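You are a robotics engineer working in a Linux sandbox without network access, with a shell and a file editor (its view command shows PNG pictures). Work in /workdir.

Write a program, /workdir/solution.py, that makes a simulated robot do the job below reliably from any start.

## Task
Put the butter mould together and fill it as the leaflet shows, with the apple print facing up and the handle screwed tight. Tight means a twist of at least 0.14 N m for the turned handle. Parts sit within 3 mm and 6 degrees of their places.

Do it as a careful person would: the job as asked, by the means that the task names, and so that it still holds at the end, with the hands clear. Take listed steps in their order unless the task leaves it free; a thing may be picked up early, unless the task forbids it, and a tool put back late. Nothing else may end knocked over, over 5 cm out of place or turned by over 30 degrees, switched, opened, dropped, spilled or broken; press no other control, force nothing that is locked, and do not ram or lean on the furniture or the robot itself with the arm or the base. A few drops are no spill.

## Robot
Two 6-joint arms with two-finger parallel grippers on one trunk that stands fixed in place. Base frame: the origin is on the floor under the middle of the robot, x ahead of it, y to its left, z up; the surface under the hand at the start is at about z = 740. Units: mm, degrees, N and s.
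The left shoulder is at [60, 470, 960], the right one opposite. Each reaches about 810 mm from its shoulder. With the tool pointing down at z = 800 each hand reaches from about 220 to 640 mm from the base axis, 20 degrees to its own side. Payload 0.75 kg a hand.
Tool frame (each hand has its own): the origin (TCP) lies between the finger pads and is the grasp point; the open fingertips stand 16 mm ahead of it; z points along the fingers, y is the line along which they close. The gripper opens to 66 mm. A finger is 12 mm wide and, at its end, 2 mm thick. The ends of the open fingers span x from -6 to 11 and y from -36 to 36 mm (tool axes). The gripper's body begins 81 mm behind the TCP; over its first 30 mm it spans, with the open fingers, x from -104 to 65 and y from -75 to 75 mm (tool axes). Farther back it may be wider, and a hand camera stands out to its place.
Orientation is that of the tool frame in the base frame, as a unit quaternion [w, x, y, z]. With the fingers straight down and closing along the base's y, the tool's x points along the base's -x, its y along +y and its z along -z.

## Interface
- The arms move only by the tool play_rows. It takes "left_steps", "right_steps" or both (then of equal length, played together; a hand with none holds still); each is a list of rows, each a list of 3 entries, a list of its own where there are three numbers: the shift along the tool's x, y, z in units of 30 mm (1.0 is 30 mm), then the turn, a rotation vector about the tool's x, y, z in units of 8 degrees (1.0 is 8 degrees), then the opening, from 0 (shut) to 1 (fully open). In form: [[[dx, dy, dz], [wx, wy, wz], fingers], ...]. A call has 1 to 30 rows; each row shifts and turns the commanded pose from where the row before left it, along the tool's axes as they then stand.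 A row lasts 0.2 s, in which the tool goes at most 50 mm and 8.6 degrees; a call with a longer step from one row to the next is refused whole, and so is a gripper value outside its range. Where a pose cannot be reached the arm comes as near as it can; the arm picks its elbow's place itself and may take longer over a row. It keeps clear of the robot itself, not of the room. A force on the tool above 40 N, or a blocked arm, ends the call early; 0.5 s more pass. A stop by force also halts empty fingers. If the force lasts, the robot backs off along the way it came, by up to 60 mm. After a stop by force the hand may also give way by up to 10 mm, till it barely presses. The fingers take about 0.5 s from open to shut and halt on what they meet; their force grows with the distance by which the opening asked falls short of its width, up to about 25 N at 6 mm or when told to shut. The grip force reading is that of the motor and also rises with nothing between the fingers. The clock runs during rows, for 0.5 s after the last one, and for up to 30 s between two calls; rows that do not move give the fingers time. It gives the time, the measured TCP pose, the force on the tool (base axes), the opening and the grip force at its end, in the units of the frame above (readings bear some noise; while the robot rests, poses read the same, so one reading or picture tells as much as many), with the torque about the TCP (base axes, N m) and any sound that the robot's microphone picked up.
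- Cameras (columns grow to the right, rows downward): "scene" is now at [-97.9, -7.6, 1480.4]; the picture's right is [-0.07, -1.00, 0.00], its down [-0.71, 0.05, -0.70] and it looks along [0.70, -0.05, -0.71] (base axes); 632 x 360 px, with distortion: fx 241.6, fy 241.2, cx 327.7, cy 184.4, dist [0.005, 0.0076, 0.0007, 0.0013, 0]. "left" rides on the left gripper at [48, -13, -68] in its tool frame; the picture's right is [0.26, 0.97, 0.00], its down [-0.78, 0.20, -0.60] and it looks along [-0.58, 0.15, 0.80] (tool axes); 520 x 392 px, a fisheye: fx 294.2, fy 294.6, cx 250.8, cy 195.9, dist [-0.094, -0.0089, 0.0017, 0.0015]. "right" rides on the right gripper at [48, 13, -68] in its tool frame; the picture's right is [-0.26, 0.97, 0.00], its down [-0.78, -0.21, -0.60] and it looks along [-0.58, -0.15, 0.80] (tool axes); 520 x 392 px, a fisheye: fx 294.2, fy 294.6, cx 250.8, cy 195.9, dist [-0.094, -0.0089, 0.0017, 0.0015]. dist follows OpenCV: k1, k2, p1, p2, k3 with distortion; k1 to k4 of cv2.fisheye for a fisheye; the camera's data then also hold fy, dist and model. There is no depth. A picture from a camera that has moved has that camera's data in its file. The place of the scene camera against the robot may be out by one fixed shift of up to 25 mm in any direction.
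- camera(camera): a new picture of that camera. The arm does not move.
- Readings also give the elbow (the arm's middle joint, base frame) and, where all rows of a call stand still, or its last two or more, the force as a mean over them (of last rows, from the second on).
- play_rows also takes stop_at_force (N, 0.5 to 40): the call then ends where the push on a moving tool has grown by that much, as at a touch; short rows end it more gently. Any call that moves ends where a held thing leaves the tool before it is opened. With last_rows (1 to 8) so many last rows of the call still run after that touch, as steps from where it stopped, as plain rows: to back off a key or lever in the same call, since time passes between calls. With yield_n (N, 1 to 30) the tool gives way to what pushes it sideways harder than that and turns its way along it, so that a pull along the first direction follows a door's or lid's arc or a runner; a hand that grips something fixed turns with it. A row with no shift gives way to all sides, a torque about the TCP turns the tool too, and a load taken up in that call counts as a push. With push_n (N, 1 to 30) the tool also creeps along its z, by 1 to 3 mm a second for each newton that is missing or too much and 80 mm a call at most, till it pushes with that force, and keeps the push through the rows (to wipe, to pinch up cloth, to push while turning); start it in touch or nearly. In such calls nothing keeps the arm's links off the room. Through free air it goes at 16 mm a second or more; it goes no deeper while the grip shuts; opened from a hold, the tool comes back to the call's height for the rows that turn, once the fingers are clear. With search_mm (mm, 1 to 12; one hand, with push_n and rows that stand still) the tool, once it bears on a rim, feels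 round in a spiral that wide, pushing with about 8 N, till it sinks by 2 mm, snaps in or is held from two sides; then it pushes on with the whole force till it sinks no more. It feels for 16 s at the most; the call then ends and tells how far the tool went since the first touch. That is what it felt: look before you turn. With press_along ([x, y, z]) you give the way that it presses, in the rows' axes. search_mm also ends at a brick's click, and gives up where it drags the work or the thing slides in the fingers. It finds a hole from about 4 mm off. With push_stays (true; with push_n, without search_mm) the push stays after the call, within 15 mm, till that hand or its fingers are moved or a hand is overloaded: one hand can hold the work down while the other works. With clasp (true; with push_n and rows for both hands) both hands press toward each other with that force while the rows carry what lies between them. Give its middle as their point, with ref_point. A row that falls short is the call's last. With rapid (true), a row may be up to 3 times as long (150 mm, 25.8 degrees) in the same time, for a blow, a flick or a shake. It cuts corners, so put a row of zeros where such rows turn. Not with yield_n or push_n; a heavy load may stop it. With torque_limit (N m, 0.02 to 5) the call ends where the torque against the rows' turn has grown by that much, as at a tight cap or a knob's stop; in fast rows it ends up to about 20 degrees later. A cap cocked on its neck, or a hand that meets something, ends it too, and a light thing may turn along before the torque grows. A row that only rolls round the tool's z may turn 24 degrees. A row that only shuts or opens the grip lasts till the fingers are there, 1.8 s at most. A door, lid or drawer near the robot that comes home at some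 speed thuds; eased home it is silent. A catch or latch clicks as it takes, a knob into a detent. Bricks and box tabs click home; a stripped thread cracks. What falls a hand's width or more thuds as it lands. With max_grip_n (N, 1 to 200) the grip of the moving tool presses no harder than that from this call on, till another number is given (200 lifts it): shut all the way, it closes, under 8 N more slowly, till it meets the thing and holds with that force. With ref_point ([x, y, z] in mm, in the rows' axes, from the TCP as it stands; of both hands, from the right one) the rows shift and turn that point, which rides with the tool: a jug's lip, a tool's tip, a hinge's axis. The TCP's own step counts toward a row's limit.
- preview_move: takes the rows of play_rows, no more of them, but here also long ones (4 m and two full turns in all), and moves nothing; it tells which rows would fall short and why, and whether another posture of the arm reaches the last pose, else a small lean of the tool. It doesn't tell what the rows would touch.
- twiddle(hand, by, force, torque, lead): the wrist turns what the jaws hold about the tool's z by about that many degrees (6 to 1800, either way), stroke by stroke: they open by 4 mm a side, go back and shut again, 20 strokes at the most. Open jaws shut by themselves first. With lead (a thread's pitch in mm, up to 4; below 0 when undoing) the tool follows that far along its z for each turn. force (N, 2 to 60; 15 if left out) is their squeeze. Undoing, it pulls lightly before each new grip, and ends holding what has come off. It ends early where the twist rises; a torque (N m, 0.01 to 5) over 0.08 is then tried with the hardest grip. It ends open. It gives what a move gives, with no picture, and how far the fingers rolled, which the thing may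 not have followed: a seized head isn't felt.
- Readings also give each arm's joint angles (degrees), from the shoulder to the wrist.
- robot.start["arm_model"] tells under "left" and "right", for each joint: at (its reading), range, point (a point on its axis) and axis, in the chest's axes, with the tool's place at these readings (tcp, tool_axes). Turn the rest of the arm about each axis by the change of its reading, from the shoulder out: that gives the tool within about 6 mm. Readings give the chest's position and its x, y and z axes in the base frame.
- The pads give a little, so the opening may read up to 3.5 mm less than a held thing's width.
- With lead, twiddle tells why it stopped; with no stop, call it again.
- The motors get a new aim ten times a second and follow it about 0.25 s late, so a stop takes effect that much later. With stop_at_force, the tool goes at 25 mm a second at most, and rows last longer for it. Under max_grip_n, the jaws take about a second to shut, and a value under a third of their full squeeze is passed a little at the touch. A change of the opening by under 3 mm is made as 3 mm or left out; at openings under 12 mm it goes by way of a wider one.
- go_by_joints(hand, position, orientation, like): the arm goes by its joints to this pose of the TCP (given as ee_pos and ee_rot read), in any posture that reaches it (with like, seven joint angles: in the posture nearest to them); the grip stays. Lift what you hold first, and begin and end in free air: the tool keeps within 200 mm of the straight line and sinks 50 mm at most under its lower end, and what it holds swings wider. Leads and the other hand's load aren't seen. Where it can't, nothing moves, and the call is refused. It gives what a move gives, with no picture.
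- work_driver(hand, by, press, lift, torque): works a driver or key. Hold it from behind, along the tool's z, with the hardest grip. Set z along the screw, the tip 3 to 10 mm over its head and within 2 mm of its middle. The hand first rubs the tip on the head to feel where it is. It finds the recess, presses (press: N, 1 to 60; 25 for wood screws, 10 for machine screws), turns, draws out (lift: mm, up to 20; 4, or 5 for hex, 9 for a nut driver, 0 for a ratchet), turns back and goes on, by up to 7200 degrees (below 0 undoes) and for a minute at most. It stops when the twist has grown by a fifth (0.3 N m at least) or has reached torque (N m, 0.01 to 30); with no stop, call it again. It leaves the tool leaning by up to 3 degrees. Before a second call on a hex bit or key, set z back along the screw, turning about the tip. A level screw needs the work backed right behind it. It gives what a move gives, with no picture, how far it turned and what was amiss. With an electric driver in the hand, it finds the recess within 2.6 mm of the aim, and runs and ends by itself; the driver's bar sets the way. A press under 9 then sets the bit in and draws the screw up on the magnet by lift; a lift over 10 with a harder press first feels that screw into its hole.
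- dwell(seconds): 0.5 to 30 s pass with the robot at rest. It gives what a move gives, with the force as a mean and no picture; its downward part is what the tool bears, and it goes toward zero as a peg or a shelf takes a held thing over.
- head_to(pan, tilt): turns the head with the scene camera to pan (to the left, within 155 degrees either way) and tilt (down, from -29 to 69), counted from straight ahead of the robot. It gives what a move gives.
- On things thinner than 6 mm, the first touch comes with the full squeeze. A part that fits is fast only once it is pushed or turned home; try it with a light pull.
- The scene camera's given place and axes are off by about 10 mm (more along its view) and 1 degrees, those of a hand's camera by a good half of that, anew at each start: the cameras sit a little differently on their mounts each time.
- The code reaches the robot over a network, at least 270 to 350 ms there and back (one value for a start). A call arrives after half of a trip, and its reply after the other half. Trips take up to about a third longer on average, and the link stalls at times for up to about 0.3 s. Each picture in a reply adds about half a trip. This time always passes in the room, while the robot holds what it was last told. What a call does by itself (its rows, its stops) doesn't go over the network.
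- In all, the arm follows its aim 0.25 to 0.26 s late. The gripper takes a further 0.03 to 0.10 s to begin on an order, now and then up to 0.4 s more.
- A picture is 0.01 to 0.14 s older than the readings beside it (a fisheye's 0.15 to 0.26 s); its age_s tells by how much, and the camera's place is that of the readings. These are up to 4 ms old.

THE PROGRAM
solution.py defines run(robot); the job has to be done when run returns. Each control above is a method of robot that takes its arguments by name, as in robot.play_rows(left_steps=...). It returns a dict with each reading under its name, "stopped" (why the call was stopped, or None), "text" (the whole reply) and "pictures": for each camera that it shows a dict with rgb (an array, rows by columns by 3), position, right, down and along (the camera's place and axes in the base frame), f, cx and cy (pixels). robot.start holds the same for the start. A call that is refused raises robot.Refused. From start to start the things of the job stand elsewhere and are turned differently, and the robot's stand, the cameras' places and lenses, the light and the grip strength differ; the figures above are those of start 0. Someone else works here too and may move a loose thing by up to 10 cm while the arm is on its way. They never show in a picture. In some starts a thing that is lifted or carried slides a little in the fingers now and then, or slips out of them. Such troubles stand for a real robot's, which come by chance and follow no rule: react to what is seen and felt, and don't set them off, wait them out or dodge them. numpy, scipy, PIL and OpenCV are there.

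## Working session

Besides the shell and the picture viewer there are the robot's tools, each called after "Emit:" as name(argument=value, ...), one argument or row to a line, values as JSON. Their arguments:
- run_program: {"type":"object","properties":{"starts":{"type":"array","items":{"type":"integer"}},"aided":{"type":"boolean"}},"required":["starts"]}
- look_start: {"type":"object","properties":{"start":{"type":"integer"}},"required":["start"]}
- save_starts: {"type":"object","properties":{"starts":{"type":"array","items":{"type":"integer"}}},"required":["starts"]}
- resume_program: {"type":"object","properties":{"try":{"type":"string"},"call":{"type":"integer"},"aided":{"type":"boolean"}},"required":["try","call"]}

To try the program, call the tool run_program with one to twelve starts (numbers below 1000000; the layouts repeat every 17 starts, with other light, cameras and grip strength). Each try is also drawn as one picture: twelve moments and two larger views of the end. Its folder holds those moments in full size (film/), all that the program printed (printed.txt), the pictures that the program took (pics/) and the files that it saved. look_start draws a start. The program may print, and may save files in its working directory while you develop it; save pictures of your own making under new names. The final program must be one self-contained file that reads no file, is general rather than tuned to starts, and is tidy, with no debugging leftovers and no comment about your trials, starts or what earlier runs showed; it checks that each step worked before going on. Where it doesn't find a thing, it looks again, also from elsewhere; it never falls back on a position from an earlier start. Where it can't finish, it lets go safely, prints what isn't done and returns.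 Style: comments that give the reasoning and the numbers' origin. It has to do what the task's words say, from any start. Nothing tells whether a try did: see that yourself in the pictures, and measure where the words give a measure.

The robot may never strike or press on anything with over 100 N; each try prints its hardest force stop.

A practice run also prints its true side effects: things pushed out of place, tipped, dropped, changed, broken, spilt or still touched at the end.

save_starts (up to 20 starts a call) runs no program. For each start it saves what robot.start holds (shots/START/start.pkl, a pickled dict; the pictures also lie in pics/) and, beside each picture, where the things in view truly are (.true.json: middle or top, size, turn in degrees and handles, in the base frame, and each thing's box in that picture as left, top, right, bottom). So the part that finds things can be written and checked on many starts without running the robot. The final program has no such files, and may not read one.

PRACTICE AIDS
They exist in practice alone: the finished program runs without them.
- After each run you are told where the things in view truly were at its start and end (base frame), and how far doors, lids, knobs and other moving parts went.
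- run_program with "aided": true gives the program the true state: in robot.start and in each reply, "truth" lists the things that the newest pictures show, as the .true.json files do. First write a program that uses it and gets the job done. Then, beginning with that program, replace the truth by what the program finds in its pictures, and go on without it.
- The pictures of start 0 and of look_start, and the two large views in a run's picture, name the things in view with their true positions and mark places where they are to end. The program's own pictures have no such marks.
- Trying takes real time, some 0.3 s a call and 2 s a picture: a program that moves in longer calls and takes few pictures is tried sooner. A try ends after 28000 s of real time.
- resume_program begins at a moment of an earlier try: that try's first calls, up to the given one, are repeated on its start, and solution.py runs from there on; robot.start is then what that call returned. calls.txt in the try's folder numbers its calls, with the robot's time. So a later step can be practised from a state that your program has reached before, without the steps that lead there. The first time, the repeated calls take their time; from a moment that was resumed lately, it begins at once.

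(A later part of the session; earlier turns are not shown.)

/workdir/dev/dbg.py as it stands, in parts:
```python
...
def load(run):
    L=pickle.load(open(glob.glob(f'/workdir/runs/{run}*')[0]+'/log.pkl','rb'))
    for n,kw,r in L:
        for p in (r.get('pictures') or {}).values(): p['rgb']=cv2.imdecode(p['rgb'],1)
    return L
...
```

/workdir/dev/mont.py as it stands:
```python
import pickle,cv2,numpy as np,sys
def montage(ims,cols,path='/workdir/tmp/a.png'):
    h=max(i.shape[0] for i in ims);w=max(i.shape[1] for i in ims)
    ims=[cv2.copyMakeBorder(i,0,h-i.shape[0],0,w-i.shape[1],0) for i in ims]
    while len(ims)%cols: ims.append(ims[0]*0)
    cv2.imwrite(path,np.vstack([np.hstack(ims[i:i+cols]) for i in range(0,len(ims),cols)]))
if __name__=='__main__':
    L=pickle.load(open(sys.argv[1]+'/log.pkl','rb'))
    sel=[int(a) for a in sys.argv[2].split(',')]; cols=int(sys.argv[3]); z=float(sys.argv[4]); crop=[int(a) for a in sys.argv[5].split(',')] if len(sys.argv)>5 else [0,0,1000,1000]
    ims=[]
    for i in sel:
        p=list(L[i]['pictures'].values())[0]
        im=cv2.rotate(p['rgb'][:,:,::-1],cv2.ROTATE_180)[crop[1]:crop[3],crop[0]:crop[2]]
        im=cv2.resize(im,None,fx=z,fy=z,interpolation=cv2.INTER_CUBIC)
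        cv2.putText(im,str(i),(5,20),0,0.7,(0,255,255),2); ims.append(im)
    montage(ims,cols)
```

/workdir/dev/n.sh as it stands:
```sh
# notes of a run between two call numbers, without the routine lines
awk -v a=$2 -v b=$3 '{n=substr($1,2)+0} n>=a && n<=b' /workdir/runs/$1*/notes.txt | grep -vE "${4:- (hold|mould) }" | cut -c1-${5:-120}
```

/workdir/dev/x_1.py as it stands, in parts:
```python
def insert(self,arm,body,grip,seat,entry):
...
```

Emit:
run_program(
  starts=[18,19,21,23],
)

```text
start 18: the program ran to its end; ended at 756 s after 240 calls; force stops 0; side effects: none; picture: runs/031_start18/film.png
truly, at the start (base frame, mm): mould base middle [437.0, 31.0, 756.0], turned 19.0 degrees; apple print board middle [381.0, 293.0, 746.0], turned 98.0 degrees; grooved side middle [500.0, 330.0, 786.0], turned -105.0 degrees; end board middle [594.0, -162.0, 781.0], turned 22.0 degrees; mould clamp middle [596.0, 86.0, 759.0], turned 178.0 degrees; grooved side middle [554.0, 315.0, 786.0], turned 75.0 degrees; end board middle [642.0, -142.0, 781.0], turned 22.0 degrees; mould clamp middle [246.0, -108.0, 759.0], turned 134.0 degrees; butter block middle [741.0, -382.0, 762.0], turned -139.0 degrees; pressing board middle [394.0, 482.0, 755.0], turned -42.0 degrees; turned handle middle [364.0, -219.0, 757.0], turned -16.0 degrees; butter slate middle [445.0, -170.0, 743.0], turned -90.0 degrees; short rack middle [618.0, -152.0, 750.0], turned -68.0 degrees
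truly, at the end (base frame, mm): mould base middle [354.0, 8.0, 756.0], turned -16.0 degrees; apple print board middle [354.0, 8.0, 770.0], turned -16.0 degrees; grooved side middle [343.0, -26.0, 792.0], turned -16.0 degrees; end board middle [556.0, -175.0, 781.0], turned 10.0 degrees; mould clamp middle [596.0, 86.0, 759.0], turned 178.0 degrees; grooved side middle [363.0, 42.0, 792.0], turned 164.0 degrees; end board middle [613.0, -160.0, 781.0], turned 10.0 degrees; mould clamp middle [273.0, -151.0, 759.0], turned 60.0 degrees; butter block middle [741.0, -382.0, 762.0], turned -139.0 degrees; pressing board middle [394.0, 482.0, 755.0], turned -42.0 degrees; turned handle middle [364.0, -219.0, 757.0], turned -16.0 degrees
[83] TROUBLE the print is not where it was
[91] LOST print
[189] AGAIN side [5.5 -0.9 5.9 -0.4 -2.9 -0.4]
[228] TROUBLE the right arm cannot reach
[229] TROUBLE the right arm cannot reach
[230] TROUBLE the right arm cannot reach
[231] TROUBLE the right arm cannot reach
[232] TROUBLE the right arm cannot reach
[233] TROUBLE the right arm cannot reach
[234] TROUBLE the right arm cannot reach
[235] TROUBLE the right arm cannot reach
[236] TROUBLE the right arm cannot reach
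[237] TROUBLE the right arm cannot reach
[238] TROUBLE the right arm cannot reach
Stopped: the right arm cannot reach. Not done: the end is not in place; the clamp is not in place; the butter is not in place; the press is not in place; the handle is not in place; the handle is not tight.

start 19: the program ran to its end; ended at 1936 s after 608 calls; force stops 28, the hardest at 40 N; side effects: none; picture: runs/031_start19/film.png
truly, at the start (base frame, mm): mould base middle [552.0, 33.0, 756.0], turned -169.0 degrees; apple print board middle [331.0, 20.0, 746.0], turned 58.0 degrees; grooved side middle [542.0, 339.0, 786.0], turned -66.0 degrees; end board middle [548.0, -178.0, 781.0], turned 3.0 degrees; mould clamp middle [662.0, -231.0, 759.0], turned 15.0 degrees; grooved side middle [592.0, 363.0, 786.0], turned 114.0 degrees; end board middle [600.0, -176.0, 781.0], turned 3.0 degrees; mould clamp middle [639.0, -389.0, 759.0], turned 39.0 degrees; butter block middle [362.0, -192.0, 766.0], turned 37.0 degrees; pressing board middle [402.0, 300.0, 755.0], turned 23.0 degrees; turned handle middle [537.0, -388.0, 757.0], turned -117.0 degrees; butter slate middle [446.0, -161.0, 743.0], turned -75.0 degrees; short rack middle [574.0, -177.0, 750.0], turned -87.0 degrees; long rack middle [567.0, 351.0, 750.0], turned -66.0 degrees
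truly, at the end (base frame, mm): mould base middle [329.0, 5.0, 756.0], turned -44.0 degrees; grooved side middle [303.0, -21.0, 792.0], turned -45.0 degrees; end board middle [369.0, -36.0, 797.0], turned -45.0 degrees; mould clamp middle [276.0, 57.0, 824.0], turned -45.0 degrees; grooved side middle [354.0, 30.0, 792.0], turned 135.0 degrees; end board middle [288.0, 44.0, 797.0], turned -45.0 degrees; mould clamp middle [382.0, -47.0, 824.0], turned 135.0 degrees; pressing board middle [329.0, 5.0, 835.0], turned 133.0 degrees; turned handle middle [329.0, 5.0, 857.0], turned 138.0 degrees
 pose
[97] FORCE stopped in row 4 ( right [54.3 64.0 46.6 -37.1 47.1 63.7]
[98] FORCE stopped in row 13  right [54.5 63.5 47.2 -36.8 48.2 63.1]
[99] TROUBLE stopped in row 15 (right hand): the force on the tool passed its limit at 40 N (the readings are from after the stop); the commanded pose
[100] FORCE stopped in row 5 ( right [54.5 62.4 49.1 -36.9 47.7 63.3]
[101] FORCE stopped in row 10  right [54.5 62.3 48.8 -36.2 49.0 62.1]
[102] TROUBLE stopped in row 24 (right hand): the force on the tool passed its limit at 40 N (the readings are from after the stop); the commanded pos
[103] FORCE stopped in row 4 ( right [54.6 61.9 49.3 -35.7 50.1 61.6]
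[104] FORCE stopped in row 10  right [54.6 61.4 50.1 -35.7 50.1 61.1]
[105] TROUBLE stopped in row 17 (right hand): the force on the tool passed its limit at 40 N (the readings are from after the stop); the commanded pos
[106] FORCE stopped in row 5 ( right [54.6 60.5 51.7 -35.9 50.3 61.2]
[107] FORCE stopped in row 9 ( right [54.6 60.4 51.6 -35.3 51.1 60.1]
[108] TROUBLE stopped in row 21 (right hand): the force on the tool passed its limit at 40 N (the readings are from after the stop); the commanded pos
[109] FORCE stopped in row 4 ( right [54.5 59.5 53.1 -35.2 51.3 59.9]
[110] FORCE stopped in row 13  right [54.6 59.3 52.9 -34.8 53.0 58.6]
[111] TROUBLE stopped in row 14 (right hand): the force on the tool passed its limit at 40 N (the readings are from after the stop); the commanded pos
[112] FORCE stopped in row 5 ( right [54.7 58.6 54.5 -35.1 52.7 59.4]
[113] FORCE stopped in row 12  right [54.7 58.3 54.3 -34.2 54.5 57.8]
[114] TROUBLE stopped in row 25 (right hand): the force on the tool passed its limit at 40 N (the readings are from after the stop); the commanded pos
[142] FORCE stopped in row 8 ( left [-52.6 59.8 45.9 12.9 65.7 -56.7]
[143] FORCE stopped in row 8 ( left [-52.6 59.8 47.2 13.0 65.3 -56.9]
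[144] TROUBLE stopped in row 15 (left hand): the force on the tool passed its limit at 40 N (the readings are from after the stop); the commanded pose
[145] FORCE stopped in row 10  left [-52.8 56.5 51.1 13.4 65.3 -57.4]
[315] AGAIN end [-0.3 2.0 63.2 2.5 0.0 -0.3]
[327] AGAIN end [0.1 14.8 63.8 7.0 0.1 0.1]
[412] TROUBLE stopped in row 11 (right hand): the held thing left the tool; the commanded pose is now the measured one
[460] TROUBLE stopped in row 22 (left hand): the held thing left the tool; the commanded pose is now the measured one
The mould is put together and filled, and its handle is tight.

start 21: the program ran to its end; ended at 1403 s after 452 calls; force stops 0; side effects: none; picture: runs/031_start21/film.png
truly, at the start (base frame, mm): mould base middle [374.0, 115.0, 756.0], turned 38.0 degrees; apple print board middle [436.0, 331.0, 746.0], turned 19.0 degrees; grooved side middle [559.0, 313.0, 786.0], turned -107.0 degrees; end board middle [569.0, -162.0, 781.0], turned -9.0 degrees; mould clamp middle [604.0, -282.0, 759.0], turned -179.0 degrees; grooved side middle [613.0, 297.0, 786.0], turned 73.0 degrees; end board middle [620.0, -170.0, 781.0], turned -9.0 degrees; mould clamp middle [570.0, 24.0, 759.0], turned 131.0 degrees; butter block middle [249.0, -219.0, 762.0], turned 20.0 degrees; pressing board middle [439.0, 455.0, 755.0], turned 47.0 degrees; turned handle middle [734.0, -342.0, 757.0], turned 97.0 degrees; butter slate middle [445.0, -170.0, 743.0], turned -90.0 degrees; short rack middle [595.0, -166.0, 750.0], turned -99.0 degrees; long rack middle [586.0, 305.0, 750.0], turned -107.0 degrees
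truly, at the end (base frame, mm): mould base middle [328.0, 0.0, 756.0], turned 1.0 degrees; grooved side middle [329.0, -36.0, 792.0], turned 1.0 degrees; end board middle [272.0, -1.0, 797.0], turned 1.0 degrees; mould clamp middle [254.0, -2.0, 823.0], turned 1.0 degrees; grooved side middle [328.0, 36.0, 792.0], turned -179.0 degrees; end board middle [385.0, 1.0, 797.0], turned 1.0 degrees; mould clamp middle [403.0, 2.0, 823.0], turned -179.0 degrees; pressing board middle [328.0, 0.0, 835.0], turned 1.0 degrees; turned handle middle [762.0, -265.0, 757.0], turned -63.0 degrees
[164] AGAIN side [1.0 -1.3 4.1 0.1 -2.2 0.1]
[360] TROUBLE stopped in row 5 (right hand): the held thing left the tool; the commanded pose is now the measured one
[368] LOST handle
[368] TROUBLE the handle is out of reach
[376] TROUBLE the handle is out of reach
[384] TROUBLE the handle is out of reach
[392] TROUBLE the handle is out of reach
[400] TROUBLE the handle is out of reach
[408] TROUBLE the handle is out of reach
[416] TROUBLE the handle is out of reach
[424] TROUBLE the handle is out of reach
[432] TROUBLE the handle is out of reach
[440] TROUBLE the handle is out of reach
[448] TROUBLE the handle is out of reach
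Stopped: the handle is out of reach. Not done: the handle is not in place; the handle is not tight.

start 23: the program ran to its end; ended at 691 s after 208 calls; force stops 0; side effects: butter side is still touched; picture: runs/031_start23/film.png
truly, at the start (base frame, mm): mould base middle [460.0, -33.0, 756.0], turned 32.0 degrees; apple print board middle [253.0, 92.0, 746.0], turned 127.0 degrees; grooved side middle [592.0, 199.0, 786.0], turned -95.0 degrees; end board middle [549.0, -265.0, 781.0], turned 7.0 degrees; mould clamp middle [657.0, -200.0, 759.0], turned -178.0 degrees; grooved side middle [648.0, 194.0, 786.0], turned 85.0 degrees; end board middle [600.0, -259.0, 781.0], turned 7.0 degrees; mould clamp middle [284.0, -337.0, 759.0], turned 25.0 degrees; butter block middle [363.0, -214.0, 767.0], turned 161.0 degrees; pressing board middle [297.0, 314.0, 755.0], turned 173.0 degrees; turned handle middle [606.0, -398.0, 757.0], turned 176.0 degrees; butter slate middle [437.0, -258.0, 743.0], turned -81.0 degrees; short rack middle [574.0, -262.0, 750.0], turned -83.0 degrees; long rack middle [620.0, 196.0, 750.0], turned -95.0 degrees
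truly, at the end (base frame, mm): mould base middle [336.0, -69.0, 756.0], turned -16.0 degrees; apple print board middle [335.0, -69.0, 770.0], turned -16.0 degrees; grooved side middle [557.0, 212.0, 786.0], turned -84.0 degrees; end board middle [549.0, -265.0, 781.0], turned 7.0 degrees; mould clamp middle [657.0, -200.0, 759.0], turned -178.0 degrees; grooved side middle [259.0, 630.0, 973.0], turned 40.0 degrees; end board middle [600.0, -259.0, 781.0], turned 7.0 degrees; mould clamp middle [284.0, -337.0, 759.0], turned 25.0 degrees; butter block middle [363.0, -214.0, 767.0], turned 161.0 degrees; pressing board middle [297.0, 314.0, 755.0], turned 173.0 degrees; turned handle middle [606.0, -398.0, 757.0], turned 176.0 degrees
[145] AGAIN side [-8.8 0.9 5.0 0.2 1.5 0.3]
[159] AGAIN side [-2.8 1.0 6.0 0.7 4.2 0.6]
[176] AGAIN side [-4.7 0.9 4.8 -0.3 4.6 0.5]
[190] AGAIN side [-6.0 0.9 5.0 0.2 4.5 0.5]
[205] AGAIN side [-13.0 0.8 6.4 0.1 6.8 0.5]
[205] TROUBLE the left arm cannot reach
[205] TROUBLE the left arm cannot reach
[205] TROUBLE the left arm cannot reach
[205] TROUBLE the left arm cannot reach
[205] TROUBLE the left arm cannot reach
[205] TROUBLE the left arm cannot reach
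[205] TROUBLE the left arm cannot reach
[205] TROUBLE the left arm cannot reach
[205] TROUBLE the left arm cannot reach
[205] TROUBLE the left arm cannot reach
[205] TROUBLE the left arm cannot reach
[205] TROUBLE the left arm cannot reach
Stopped: the left arm cannot reach. Not done: the side is not in place; the end is not in place; the clamp is not in place; the butter is not in place; the press is not in place; the handle is not in place; the handle is not tight.
```

```bash
cd /workdir; ls -l --time-style=full-iso runs/031_start*/{ck60.pkl,log.pkl} | awk '{print $7,$9}'; sh dev/n.sh 031_start18 175 230 " (hold|mould|gripped) " 125; echo; sh dev/n.sh 031_start23 105 206 " (mould|gripped|at) " 100
```

```text
15:26:26.935959898 runs/031_start18/ck60.pkl
15:35:19.054592549 runs/031_start18/log.pkl
15:26:24.410573008 runs/031_start19/ck60.pkl
15:52:56.742631207 runs/031_start19/log.pkl
15:26:25.558472220 runs/031_start21/ck60.pkl
15:44:27.366612589 runs/031_start21/log.pkl
15:26:18.722572800 runs/031_start23/ck60.pkl
15:35:52.854593784 runs/031_start23/log.pkl
[177] wait [2.9 2.8 49.3 0.9 -0.3 0.5]
[180] hover [0.9 0.8 32.4 -0.1 0.3 0.1]
[185] hover [-0.6 0.9 24.8 0.4 0.3 -0.0]
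[186] down 18 [0.5 0.2 19.2 -0.0 -0.2 -0.0] [2.2 -2.8 -2.4]
[187] down 6 [2.1 -1.9 11.0 -0.4 -0.4 -0.1] [0.7 -0.9 -0.5]
[188] feel : it sank and bears again, or is held from [-1.7, 3.1, -5.6]
[189] end [5.5 -0.9 5.9 -0.4 -2.9 -0.4]
[189] AGAIN side [5.5 -0.9 5.9 -0.4 -2.9 -0.4]
[191] wait [-1.5 -1.5 38.9 -0.2 -0.3 -0.0]
[196] hover [-0.3 1.5 28.9 0.0 0.1 0.2]
[200] hover [-0.3 -0.3 27.7 -0.1 0.1 -0.3]
[201] down 18 [0.7 -1.4 21.7 -0.3 -0.2 -0.2] [1.2 -1.2 -1.2]
[202] down 6 [0.9 -1.8 8.8 -0.3 -0.1 -0.3] [6.1 -10.2 -0.6]
[203] down -1 [2.0 -1.6 7.9 -0.4 -0.5 -0.2] [-6.9 13.3 2.7]
[204] feel : it sank and bears again, or is held from [-1.4, 2.2, -8.6]
[205] end [-0.4 0.6 -0.1 -0.2 0.4 -0.0]
[208] seated side 0.83 [0.1 0.1 1.4 -0.3 0.3 0.1] [np.False_, np.False_]
[208] plan end inf None
[208] nearer end inf 38.5 slide right [-39.3 0.4 0.2 -0.1 0.0 -12.0] -25
[212] confirm end 0.86 [-2.5 -0.5 0.5 -0.0 0.3 0.1]
[217] confirm end 0.9 [-0.2 0.0 0.7 -0.0 0.1 -0.1]
[219] at grip [0.8 0.6 0.0 -0.2 0.1 -0.2]
[225] confirm end 0.99 [-2.5 0.5 0.3 -0.0 0.1 -0.1]
[225] plan end 2.18 right [0.0 4.7 58.6 110.4 -110.4 29.6] 0
[227] confirm end 0.67 [-9.5 -0.7 2.7 4.6 -0.0 -6.2]
[228] TROUBLE the right arm cannot reach
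[229] TROUBLE the right arm cannot reach
[230] TROUBLE the right arm cannot reach

[106] confirm side 0.84 [-0.1 -0.6 0.7 0.5 -0.0 0.0]
[109] confirm side 0.85 [-0.0 0.0 0.2 0.1 -0.0 0.1]
[117] confirm side 0.82 [1.0 1.4 0.3 0.5 -0.1 -0.4]
[117] plan side 0.7 left [3.7 0.0 63.5 -0.0 -160.0 -0.0] 0
[119] confirm side 0.84 [-3.4 -1.3 0.6 -0.3 0.1 -0.1]
[121] confirm side 0.91 [-0.1 -0.3 -0.1 -0.1 0.1 -0.0]
[127] hold 0.86 [0.7 -0.3 2.6 -0.5 0.2 -0.2]
[131] hold 0.89 [0.0 -0.2 2.2 -0.6 0.5 -0.2]
[131] wait [-6.9 -3.0 51.6 -0.9 0.7 0.2]
[135] hold 0.85 [9.1 -0.2 -0.8 -0.3 -0.3 -0.1]
[135] hover [5.8 0.4 28.0 0.3 0.9 -0.1]
[139] hold 0.85 [8.7 -0.2 -1.0 -0.3 -0.8 -0.0]
[139] hover [-0.9 0.2 27.7 0.1 0.3 0.1]
[140] down 18 [0.1 -1.0 17.2 0.0 -0.1 0.2] [0.5 -3.8 -1.5]
[141] down 6 [-0.2 0.7 9.0 0.2 0.1 -0.1] [-2.3 5.3 -0.6]
[142] down -1 [-3.7 1.4 8.0 0.2 0.7 -0.8] [-2.9 5.3 2.6]
[143] feel None [4.6, -0.9, -4.3]
[144] anchor stopped in row 2 (left hand): the force on the too True
[145] hold 0.76 [8.7 -0.1 0.7 -1.1 -2.7 -0.1]
[145] end [-8.8 0.9 5.0 0.2 1.5 0.3]
[145] AGAIN side [-8.8 0.9 5.0 0.2 1.5 0.3]
[147] hold 0.85 [9.9 -0.2 1.6 -0.7 -4.1 0.1]
[147] wait [2.9 -1.9 36.0 0.4 1.2 0.0]
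[150] hold 0.86 [10.6 -0.2 1.7 -0.7 -4.5 0.1]
[150] hover [-0.3 0.6 33.3 0.3 0.3 0.1]
[153] hold 0.87 [11.0 -0.2 1.6 -0.6 -4.8 0.1]
[153] hover [0.0 -1.1 25.8 -0.2 0.2 -0.3]
[154] down 18 [0.1 0.5 17.4 -0.0 -0.0 -0.4] [2.8 -5.5 -0.5]
[155] down 6 [-1.8 0.8 8.6 0.0 0.2 -0.3] [0.9 -1.8 1.4]
[156] down -1 [-3.7 1.1 8.2 0.4 0.7 -0.4] [-7.0 14.0 2.7]
[157] feel None [3.1, -0.2, -4.3]
[158] anchor stopped in row 2 (left hand): the force on the too True
[159] hold 0.76 [16.7 -0.0 7.0 -1.4 -9.4 0.3]
[159] end [-2.8 1.0 6.0 0.7 4.2 0.6]
[159] AGAIN side [-2.8 1.0 6.0 0.7 4.2 0.6]
[161] hold 0.78 [17.7 -0.1 6.7 -1.1 -9.3 0.2]
[161] wait [0.4 1.1 38.7 0.3 0.1 -0.1]
[165] hold 0.76 [18.1 -0.1 6.5 -0.9 -9.1 0.2]
[165] hover [2.8 -0.4 32.2 -0.0 -0.5 -0.2]
[170] hold 0.79 [18.6 -0.1 6.4 -0.6 -9.2 0.1]
[170] hover [2.1 -1.3 22.7 -0.1 -0.1 -0.1]
[171] down 18 [1.1 1.2 20.7 0.3 0.1 -0.2] [-2.1 3.7 -2.1]
[172] down 6 [-0.8 0.7 10.0 0.3 0.3 -0.1] [0.2 -1.8 -0.2]
[173] down -1 [-3.8 1.6 8.7 0.5 1.0 -0.5] [-4.5 8.7 1.9]
[174] feel None [1.9, -0.6, -4.2]
[175] anchor stopped in row 2 (left hand): the force on the too True
[176] hold 0.79 [23.0 -0.1 10.0 -0.9 -12.7 0.1]
[176] end [-4.7 0.9 4.8 -0.3 4.6 0.5]
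[176] AGAIN side [-4.7 0.9 4.8 -0.3 4.6 0.5]
[178] hold 0.73 [23.9 -0.1 10.0 -0.8 -12.9 0.1]
[178] wait [-0.1 2.2 44.4 0.8 0.7 -0.1]
[182] hold 0.72 [24.1 -0.1 9.9 -0.6 -12.8 0.1]
[182] hover [-0.2 -0.7 31.9 -0.0 -0.2 -0.2]
[184] hold 0.76 [24.3 -0.1 9.8 -0.6 -12.7 0.1]
[184] hover [-0.9 -0.2 25.2 -0.0 -0.1 -0.1]
[185] down 18 [-2.3 0.4 20.7 0.1 0.1 0.1] [4.9 -10.0 0.4]
[186] down 6 [-1.1 0.5 6.3 0.0 0.2 -0.2] [8.9 -16.1 2.1]
[187] down -1 [-1.8 1.0 5.7 0.3 0.6 0.1] [-8.5 16.8 2.8]
[188] feel None [-0.1, -0.7, -2.4]
[189] anchor stopped in row 2 (left hand): the force on the too True
[190] hold 0.66 [22.7 -0.1 12.4 -1.2 -16.3 0.2]
[190] end [-6.0 0.9 5.0 0.2 4.5 0.5]
[190] AGAIN side [-6.0 0.9 5.0 0.2 4.5 0.5]
[192] hold 0.68 [23.0 -0.2 12.0 -1.0 -16.3 0.1]
[192] wait [1.3 0.2 33.6 -0.1 -0.2 -0.2]
[196] hold 0.67 [23.1 -0.3 11.5 -0.8 -15.9 0.0]
[196] hover [0.5 -0.8 31.4 -0.1 -0.5 -0.1]
[199] hold 0.65 [22.9 -0.3 11.3 -0.8 -15.8 0.0]
[199] hover [0.2 -0.1 25.6 0.0 -0.3 -0.1]
[200] down 18 [-1.1 -0.3 18.6 0.1 0.2 0.2] [7.7 -14.7 -1.3]
[201] down 6 [-1.9 1.4 9.7 0.5 0.4 -0.0] [-3.0 4.5 -2.0]
[202] down -1 [-3.2 1.4 8.4 0.6 0.6 -0.1] [-5.7 10.6 1.0]
[203] feel None [2.6, -0.8, -4.6]
[204] anchor stopped in row 3 (left hand): the force on the too True
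[205] hold 0.61 [20.2 -0.2 15.2 -1.5 -22.2 0.2]
[205] end [-13.0 0.8 6.4 0.1 6.8 0.5]
[205] AGAIN side [-13.0 0.8 6.4 0.1 6.8 0.5]
[205] TROUBLE the left arm cannot reach
[205] TROUBLE the left arm cannot reach
[205] TROUBLE the left arm cannot reach
[205] TROUBLE the left arm cannot reach
[205] TROUBLE the left arm cannot reach
[205] TROUBLE the left arm cannot reach
[205] TROUBLE the left arm cannot reach
[205] TROUBLE the left arm cannot reach
[205] TROUBLE the left arm cannot reach
[205] TROUBLE the left arm cannot reach
[205] TROUBLE the left arm cannot reach
[205] TROUBLE the left arm cannot reach
```

```bash
cd /workdir && python dev/ov.py 031_start23 131,135,139,145,159,190 1.2 | tail -5; cp tmp/a.png tmp/b.png;  python dev/ov.py 031_start18 185,189,225,227 1.2 | tail -5
```

```text
(no output)
```

View /workdir/tmp/b.png

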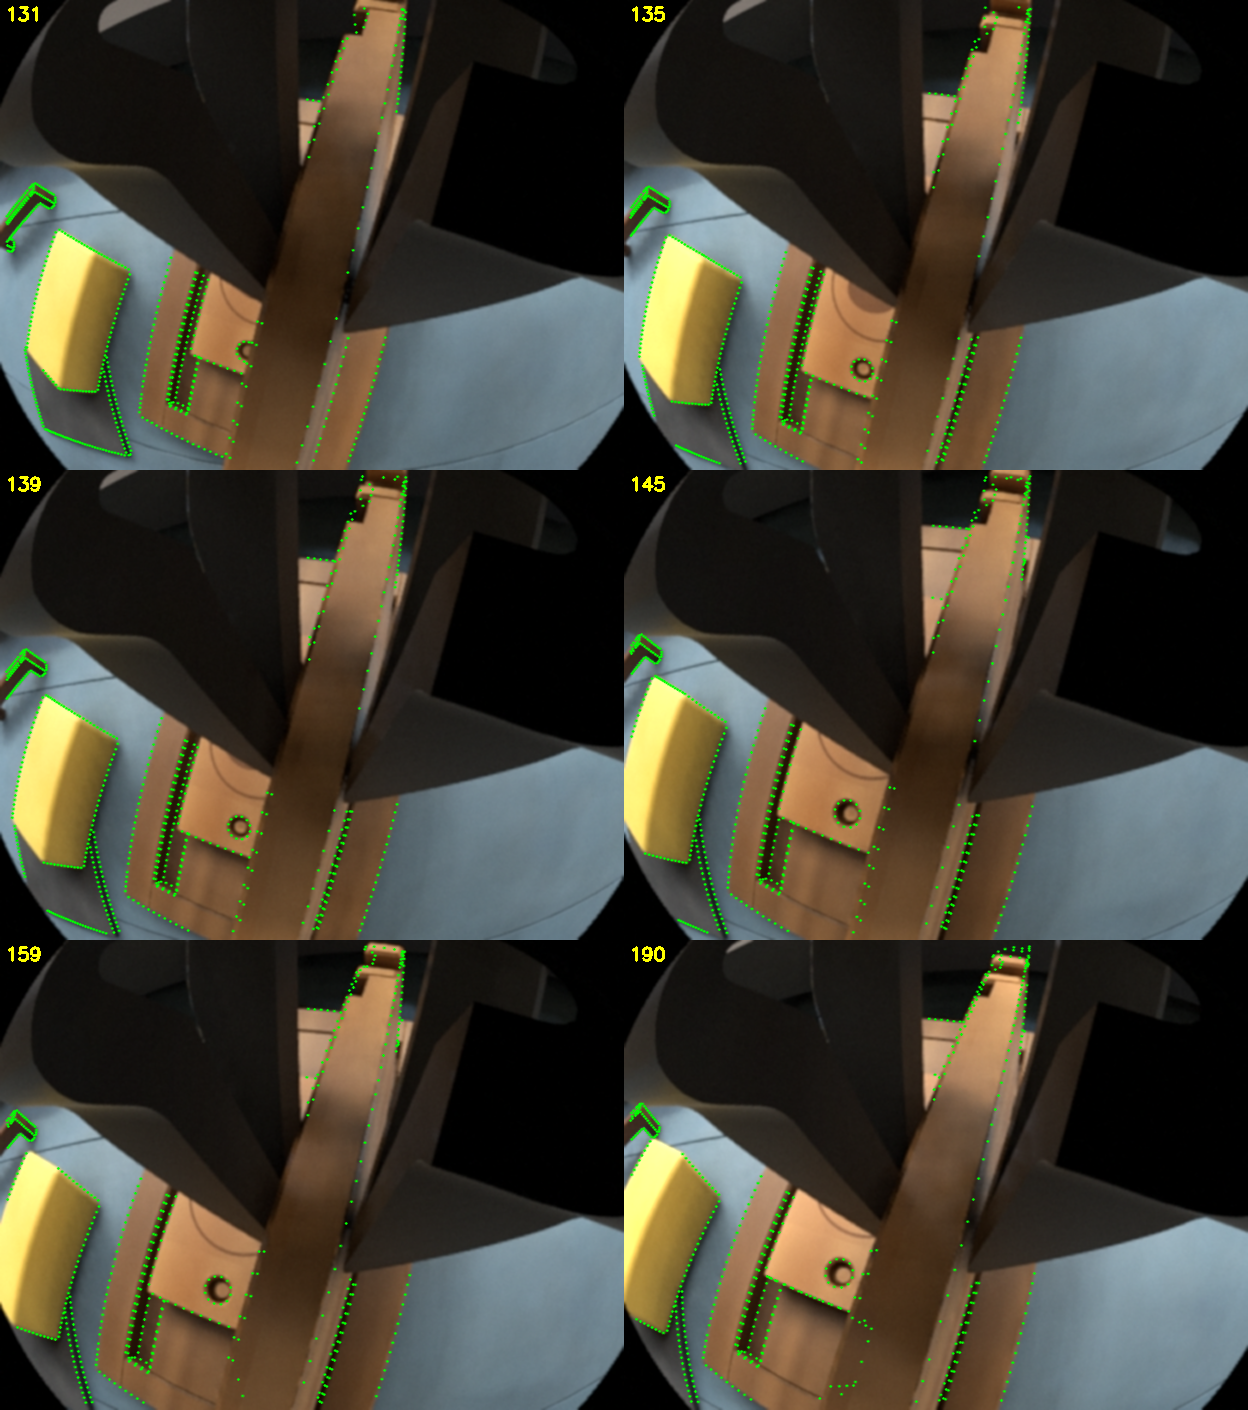

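View /workdir/tmp/a.png

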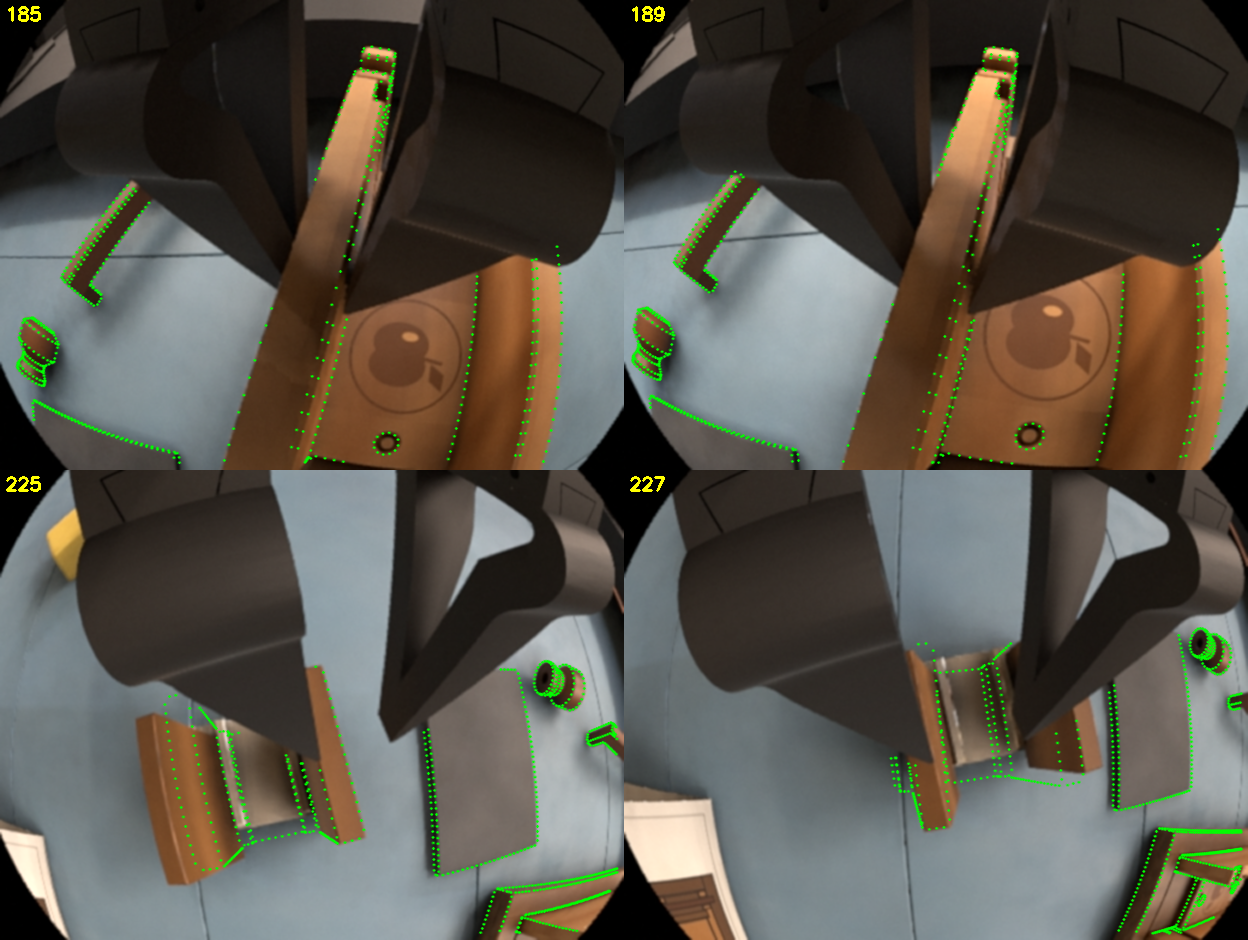

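```bash
cd /workdir && sh dev/n.sh 031_start19 60 150 " (find|FORCE|TROUBLE|mould) " 100; echo; sh dev/n.sh 031_start19 295 345 " (find|mould|gripped) " 100; echo;  sh dev/n.sh 031_start19 395 480 " (find|mould|hold|down|hover|wait|at) " 100; echo; sh dev/n.sh 031_start21 345 369 " (mould) " 100
```

```text
[60] site 46 [300.0 0.0 135.0] 1.6 ['print']
[60] nearer print inf 1.55 carry left [157.3 9.5 0.0 -0.0 0.0 92.6] 0
[62] confirm print 0.95 [1.3 0.9 0.6 0.0 0.0 0.0]
[67] confirm print 0.95 [0.0 -0.1 0.2 0.0 0.0 -0.0]
[69] at grip [0.7 -0.7 -0.8 0.1 0.1 0.0]
[70] gripped 55.9 33.5
[72] hold 0.93 [0.3 -0.3 -0.5 -0.2 0.1 -0.1]
[74] hold 0.93 [0.3 -0.3 -0.5 -0.2 0.1 -0.1]
[77] set down [-1.7 0.3 0.5 0.1 0.4 -0.2]
[80] confirm print 0.94 [0.0 0.2 0.5 0.0 0.1 -0.1]
[80] site 46 [300.0 0.0 135.0] 1.6 []
[84] confirm base 0.75 [-0.6 -0.9 1.2 -0.0 0.1 0.2]
[86] confirm base 0.79 [-0.2 -0.1 0.5 -0.0 -0.1 0.1]
[88] at grip [0.6 -0.4 0.3 -0.1 -0.0 -0.1]
[89] gripped 57.8 33.1
[118] hold 0.73 [-2.1 0.4 1.3 1.2 9.7 -0.4]
[121] set down [0.2 0.9 1.8 0.1 -0.2 -0.1]
[124] confirm base 0.8 [0.4 0.0 0.9 0.0 0.0 -0.3]
[130] site 46 [300.0 0.0 135.0] 1.59 []
[134] confirm base 0.81 [0.1 1.4 0.6 -0.2 -0.1 0.1]
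[137] confirm base 0.8 [0.3 0.2 0.3 -0.1 -0.1 0.0]
[139] at grip [0.0 0.7 -1.7 -0.2 0.1 0.1]
[140] gripped 57.8 32.7
[149] hold 0.81 [-0.5 -0.7 -1.4 -1.3 1.8 0.1]

[297] confirm end 0.86 [0.1 0.2 0.4 0.0 -0.1 0.0]
[299] at grip [-0.5 -0.3 -0.9 -0.1 0.0 0.2]
[302] hold 0.96 [-0.9 0.1 0.1 0.6 0.2 0.1]
[304] hold 0.86 [-1.0 0.0 0.3 0.4 0.2 -0.0]
[304] wait [1.5 -0.5 92.5 -0.0 -0.8 0.0]
[307] hold 0.83 [-1.0 0.0 0.2 0.3 0.1 -0.1]
[307] hover [-0.3 0.4 79.1 0.1 -0.2 -0.1]
[312] hold 0.9 [-9.0 0.0 0.9 0.1 0.1 -0.1]
[312] hover [0.1 -9.0 70.3 -0.3 -0.2 -0.2]
[313] down 62 [-0.4 1.4 66.0 0.6 -0.0 -0.0] [-4.6 -5.7 -0.9]
[314] down 53 [-0.1 5.2 64.1 1.7 0.1 0.1] [0.3 0.4 6.0]
[315] hold 0.84 [-10.3 0.0 0.6 0.0 0.9 -0.3]
[315] end [-0.3 2.0 63.2 2.5 0.0 -0.3]
[315] AGAIN end [-0.3 2.0 63.2 2.5 0.0 -0.3]
[317] hold 0.85 [-9.3 0.1 0.3 -0.1 0.4 -0.6]
[317] wait [-0.4 4.1 82.1 -0.4 -0.0 -0.3]
[319] hold 0.92 [-8.0 0.1 -3.9 -0.1 2.2 -0.7]
[319] hover [0.3 3.5 71.2 1.5 -0.0 0.2]
[324] hold 0.87 [-7.3 0.1 -3.8 -0.0 2.7 -0.6]
[324] hover [-0.7 -0.3 69.1 0.1 0.1 0.4]
[325] down 62 [0.6 1.6 65.9 0.5 0.1 -0.1] [0.7 -0.1 -0.2]
[326] down 53 [0.3 4.6 63.1 1.2 0.1 -0.1] [-3.2 -2.9 3.3]
[327] hold 0.97 [-3.3 0.1 -3.2 -0.1 8.4 -0.4]
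[327] end [0.1 14.8 63.8 7.0 0.1 0.1]
[327] AGAIN end [0.1 14.8 63.8 7.0 0.1 0.1]
[329] hold 1.0 [-3.3 0.0 -3.2 -0.1 8.6 -0.4]
[329] wait [0.3 -0.0 81.4 -0.1 -0.1 -0.1]
[331] hold 0.98 [-3.2 0.0 -3.4 -0.1 8.1 -0.3]
[331] hover [1.0 0.2 75.9 -0.5 -0.1 0.1]
[333] hold 0.93 [-3.2 0.0 -3.3 -0.1 8.2 -0.3]
[333] hover [1.3 -0.1 70.2 0.1 -0.1 0.2]
[334] down 62 [0.3 0.9 61.9 0.1 0.0 0.1] [7.3 10.5 1.4]
[335] down 53 [1.0 -0.0 49.4 -0.2 0.1 0.2] [3.2 5.5 -1.2]
[336] down 44 [0.3 0.8 43.3 0.0 0.1 -0.3] [1.1 1.1 -1.8]
[337] down 32 [0.5 1.2 31.8 0.2 -0.1 -0.3] [1.4 3.6 -0.4]
[338] down 20 [-0.0 0.7 19.2 -0.0 0.1 -0.1] [-3.0 -4.1 -2.0]
[339] down 15 [0.7 1.2 14.7 -0.1 0.0 -0.1] [0.9 2.3 -1.9]
[340] hold 0.95 [-3.7 0.1 -4.2 -0.1 8.2 -0.3]
[340] end [0.5 -0.2 13.1 0.0 0.0 -0.2]
[343] seated end 0.95 [-0.4 0.7 0.7 0.1 0.4 0.4] [np.False_, np.False_]
[343] plan clamp 3.27 right [-0.0 -8.0 41.1 -110.4 -110.4 -29.6] -45
[343] nearer clamp 3.27 4.55 carry right [-84.6 -36.7 0.0 -0.0 0.0 -44.1] -45

[401] end [-0.7 -0.8 0.8 -0.3 0.2 0.2]
[404] seated clamp 0.79 [-0.4 0.4 -0.5 0.5 -0.5 0.4] [np.False_, np.False_]
[404] plan butter 0.0 right [3.5 0.0 48.0 0.0 180.0 0.0] 0
[406] confirm butter 0.99 [0.2 0.6 0.8 0.0 -0.0 -0.1]
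[409] confirm butter 0.99 [0.3 -0.2 0.1 0.0 -0.0 -0.0]
[411] gripped 52.8 4.3
[412] TROUBLE stopped in row 11 (right hand): the held thing left the tool; the commanded pose is no
[420] plan butter 0.0 right [3.5 0.0 48.0 0.0 180.0 0.0] 0
[422] confirm butter 0.99 [-0.6 0.3 0.8 0.1 -0.1 -0.0]
[425] confirm butter 1.0 [-0.0 0.1 0.1 0.1 -0.1 0.1]
[427] gripped 52.4 7.0
[444] end [-0.7 -0.4 22.2 -0.0 -0.1 0.0]
[447] seated butter 0.93 [0.3 -0.8 -1.9 0.3 0.4 -0.7] [np.False_, np.False_]
[447] plan press 0.0 left [3.5 0.0 24.0 0.0 180.0 0.0] 0
[450] confirm press 0.96 [0.5 -0.2 0.7 0.0 0.0 -0.1]
[455] confirm press 0.95 [0.2 0.1 0.2 0.0 0.0 -0.0]
[457] gripped 55.9 32.8
[460] TROUBLE stopped in row 22 (left hand): the held thing left the tool; the commanded pose is now
[469] plan press 1.52 left [1.3 2.2 35.7 -87.8 152.1 3.8] 0
[471] confirm press 0.97 [0.6 -0.2 0.2 0.0 -0.0 0.0]
[474] confirm press 0.95 [-0.6 -0.4 0.4 -0.0 0.0 -0.0]
[478] gripped 6.5 32.5

[345] down 6.5 [-0.2 -0.3 6.4 0.0 0.0 0.1] [-0.7 0.7 -1.5]
[346] hold 0.84 [-0.4 -0.2 0.9 -0.2 0.0 0.2]
[346] end [-0.5 -0.1 6.3 -0.1 0.0 0.2]
[349] seated press 0.96 [-0.9 0.2 0.1 0.6 0.1 -0.1] [np.False_, np.False_]
[349] plan handle inf None
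[349] nearer handle inf 9.39 slide right [0.0 105.8 -7.7 -40.0 0.0 -0.0] -50
[353] confirm handle 0.96 [1.0 1.9 -2.0 0.3 -0.0 0.0]
[357] confirm handle 0.95 [0.4 -0.1 -0.0 0.1 -0.0 0.0]
[358] at grip [-0.3 0.5 -0.4 -0.1 -0.2 0.1]
[359] gripped 30.2 33.0
[360] TROUBLE stopped in row 5 (right hand): the held thing left the tool; the commanded pose is now
[368] LOST handle
[368] find ['handle'] 0.78 [751.9 -277.4 756.7]
[368] plan handle inf None
[368] nearer handle inf inf carry None
[368] TROUBLE the handle is out of reach
```

```bash
cd /workdir && python dev/ov.py 031_start19 307,312,315,319,327,329 0.8 | tail -5; cp tmp/a.png tmp/b.png;  python dev/ov.py 031_start21 353,357,364,366 0.8 | tail -5; python - <<'E'
import sys;sys.path.insert(0,'dev')
from dbg import *
L=load('031_start19')
for i in list(range(88,100))+[118,139,140,141,142,143,144,145,146,147,411,412,413,457,458,459,460,461]:
    n,kw,r=L[i];s='right' if 'right_steps' in kw else 'left'
    if n=='play_rows': print(i,len(kw[s+'_steps']),np.round(r[s+'_ee_pos']),np.round(r[s+'_force']),np.round(r[s+'_wrist_torque'],2),r[s+'_gripper_width'],r[s+'_gripper_force'],str(r['stopped'])[:50],[k[:40] for k in r if 'sound' in k or 'micro' in k],r.get('sound'))
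E
```

```text
88 16 [528.  30. 773.] [-5. -7.  0.] [ 0.17 -0.16  0.2 ] 66.1 0.1 None [] None
89 3 [527.  31. 773.] [-5. -9.  0.] [ 0.35 -0.15  0.34] 57.8 33.1 None [] None
90 21 [522.  25. 776.] [  7.  10. -10.] [0.04 0.   0.07] 57.8 32.5 None [] None
91 20 [521.  25. 775.] [-11. -16.   2.] [ 0.3  -0.23  0.22] 57.8 33.0 stopped in row 5 (right hand): the force on the to [] None
92 25 [522.  23. 774.] [-12. -18.   2.] [0.19 0.   0.23] 57.8 32.7 stopped in row 12 (right hand): the force on the t [] None
93 30 [522.  23. 774.] [ -8. -13.   1.] [ 0.26 -0.21  0.19] 57.8 33.2 stopped in row 16 (right hand): the force on the t [] None
94 30 [521.  22. 774.] [-11. -16.   0.] [ 0.28 -0.24  0.23] 57.8 33.4 stopped in row 5 (right hand): the force on the to [] None
95 30 [519.  19. 775.] [-11. -15.   0.] [ 0.27 -0.2   0.17] 57.8 33.3 stopped in row 9 (right hand): the force on the to [] None
96 30 [518.  18. 776.] [-10. -14.   0.] [ 0.3  -0.19  0.23] 57.8 32.8 stopped in row 19 (right hand): the force on the t [] None
97 30 [518.  17. 775.] [-11. -16.   0.] [ 0.32 -0.22  0.24] 57.8 33.1 stopped in row 4 (right hand): the force on the to [] None
98 30 [515.  14. 776.] [-10. -15.   1.] [ 0.21 -0.15  0.22] 57.8 32.5 stopped in row 13 (right hand): the force on the t [] None
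99 30 [514.  13. 776.] [-10. -15.   1.] [ 0.3  -0.2   0.19] 57.8 33.0 stopped in row 15 (right hand): the force on the t [] None
139 15 [466.   7. 775.] [-9. 13.  1.] [-0.28 -0.13 -0.07] 65.7 0.1 None [] None
140 3 [466.   6. 775.] [ 6. -7.  2.] [0.63 0.23 0.18] 57.8 32.7 None [] None
141 21 [463.  11. 784.] [  9. -11.  -9.] [ 0.05 -0.04 -0.02] 57.8 32.7 None [] None
142 19 [462.  11. 785.] [-7. 10. -1.] [-0.25 -0.15 -0.08] 57.8 32.9 stopped in row 8 (left hand): the force on the too [] None
143 19 [460.  15. 778.] [-9. 12. -1.] [-0.25 -0.13 -0.06] 57.8 33.4 stopped in row 8 (left hand): the force on the too [] None
144 29 [458.  17. 776.] [-12.  16.  -1.] [-0.37 -0.22 -0.03] 57.8 33.4 stopped in row 15 (left hand): the force on the to [] None
145 30 [453.  21. 791.] [ 3. -4. -2.] [0.29 0.04 0.06] 57.8 32.9 stopped in row 10 (left hand): the force on the to [] None
146 30 [455.  20. 862.] [ 4. -6. -8.] [0.   0.01 0.01] 57.8 32.7 None [] None
147 11 [455.  19. 867.] [ 16. -20.  -6.] [0.27 0.14 0.07] 57.8 33.0 None [] None
411 3 [ 362. -189.  791.] [-1. -1. -0.] [ 0.02 -0.18  0.03] 52.8 4.3 None [] None
412 21 [ 360. -190.  816.] [-0.  0. -1.] [ 0.01 -0.11  0.03] 34.6 0.1 stopped in row 11 (right hand): the held thing lef [] None
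413 3 [ 360. -190.  816.] [-0. -0. -0.] [ 0.03 -0.15  0.05] 45.6 0.1 None [] None
457 3 [404. 298. 765.] [-4.  2. -0.] [-0.09 -0.26  0.01] 55.9 32.8 None [] None
458 21 [403. 298. 794.] [-1.  0. -2.] [-0.09 -0.2   0.01] 55.9 32.8 None [] None
460 28 [377.  70. 884.] [ 3. -3.  1.] [ 0.12  0.25 -0.02] 0.0 26.0 stopped in row 22 (left hand): the held thing left [] None
461 3 [377.  70. 884.] [ 2. -2.  0.] [0.09 0.24 0.02] 11.0 0.1 None [] None
```

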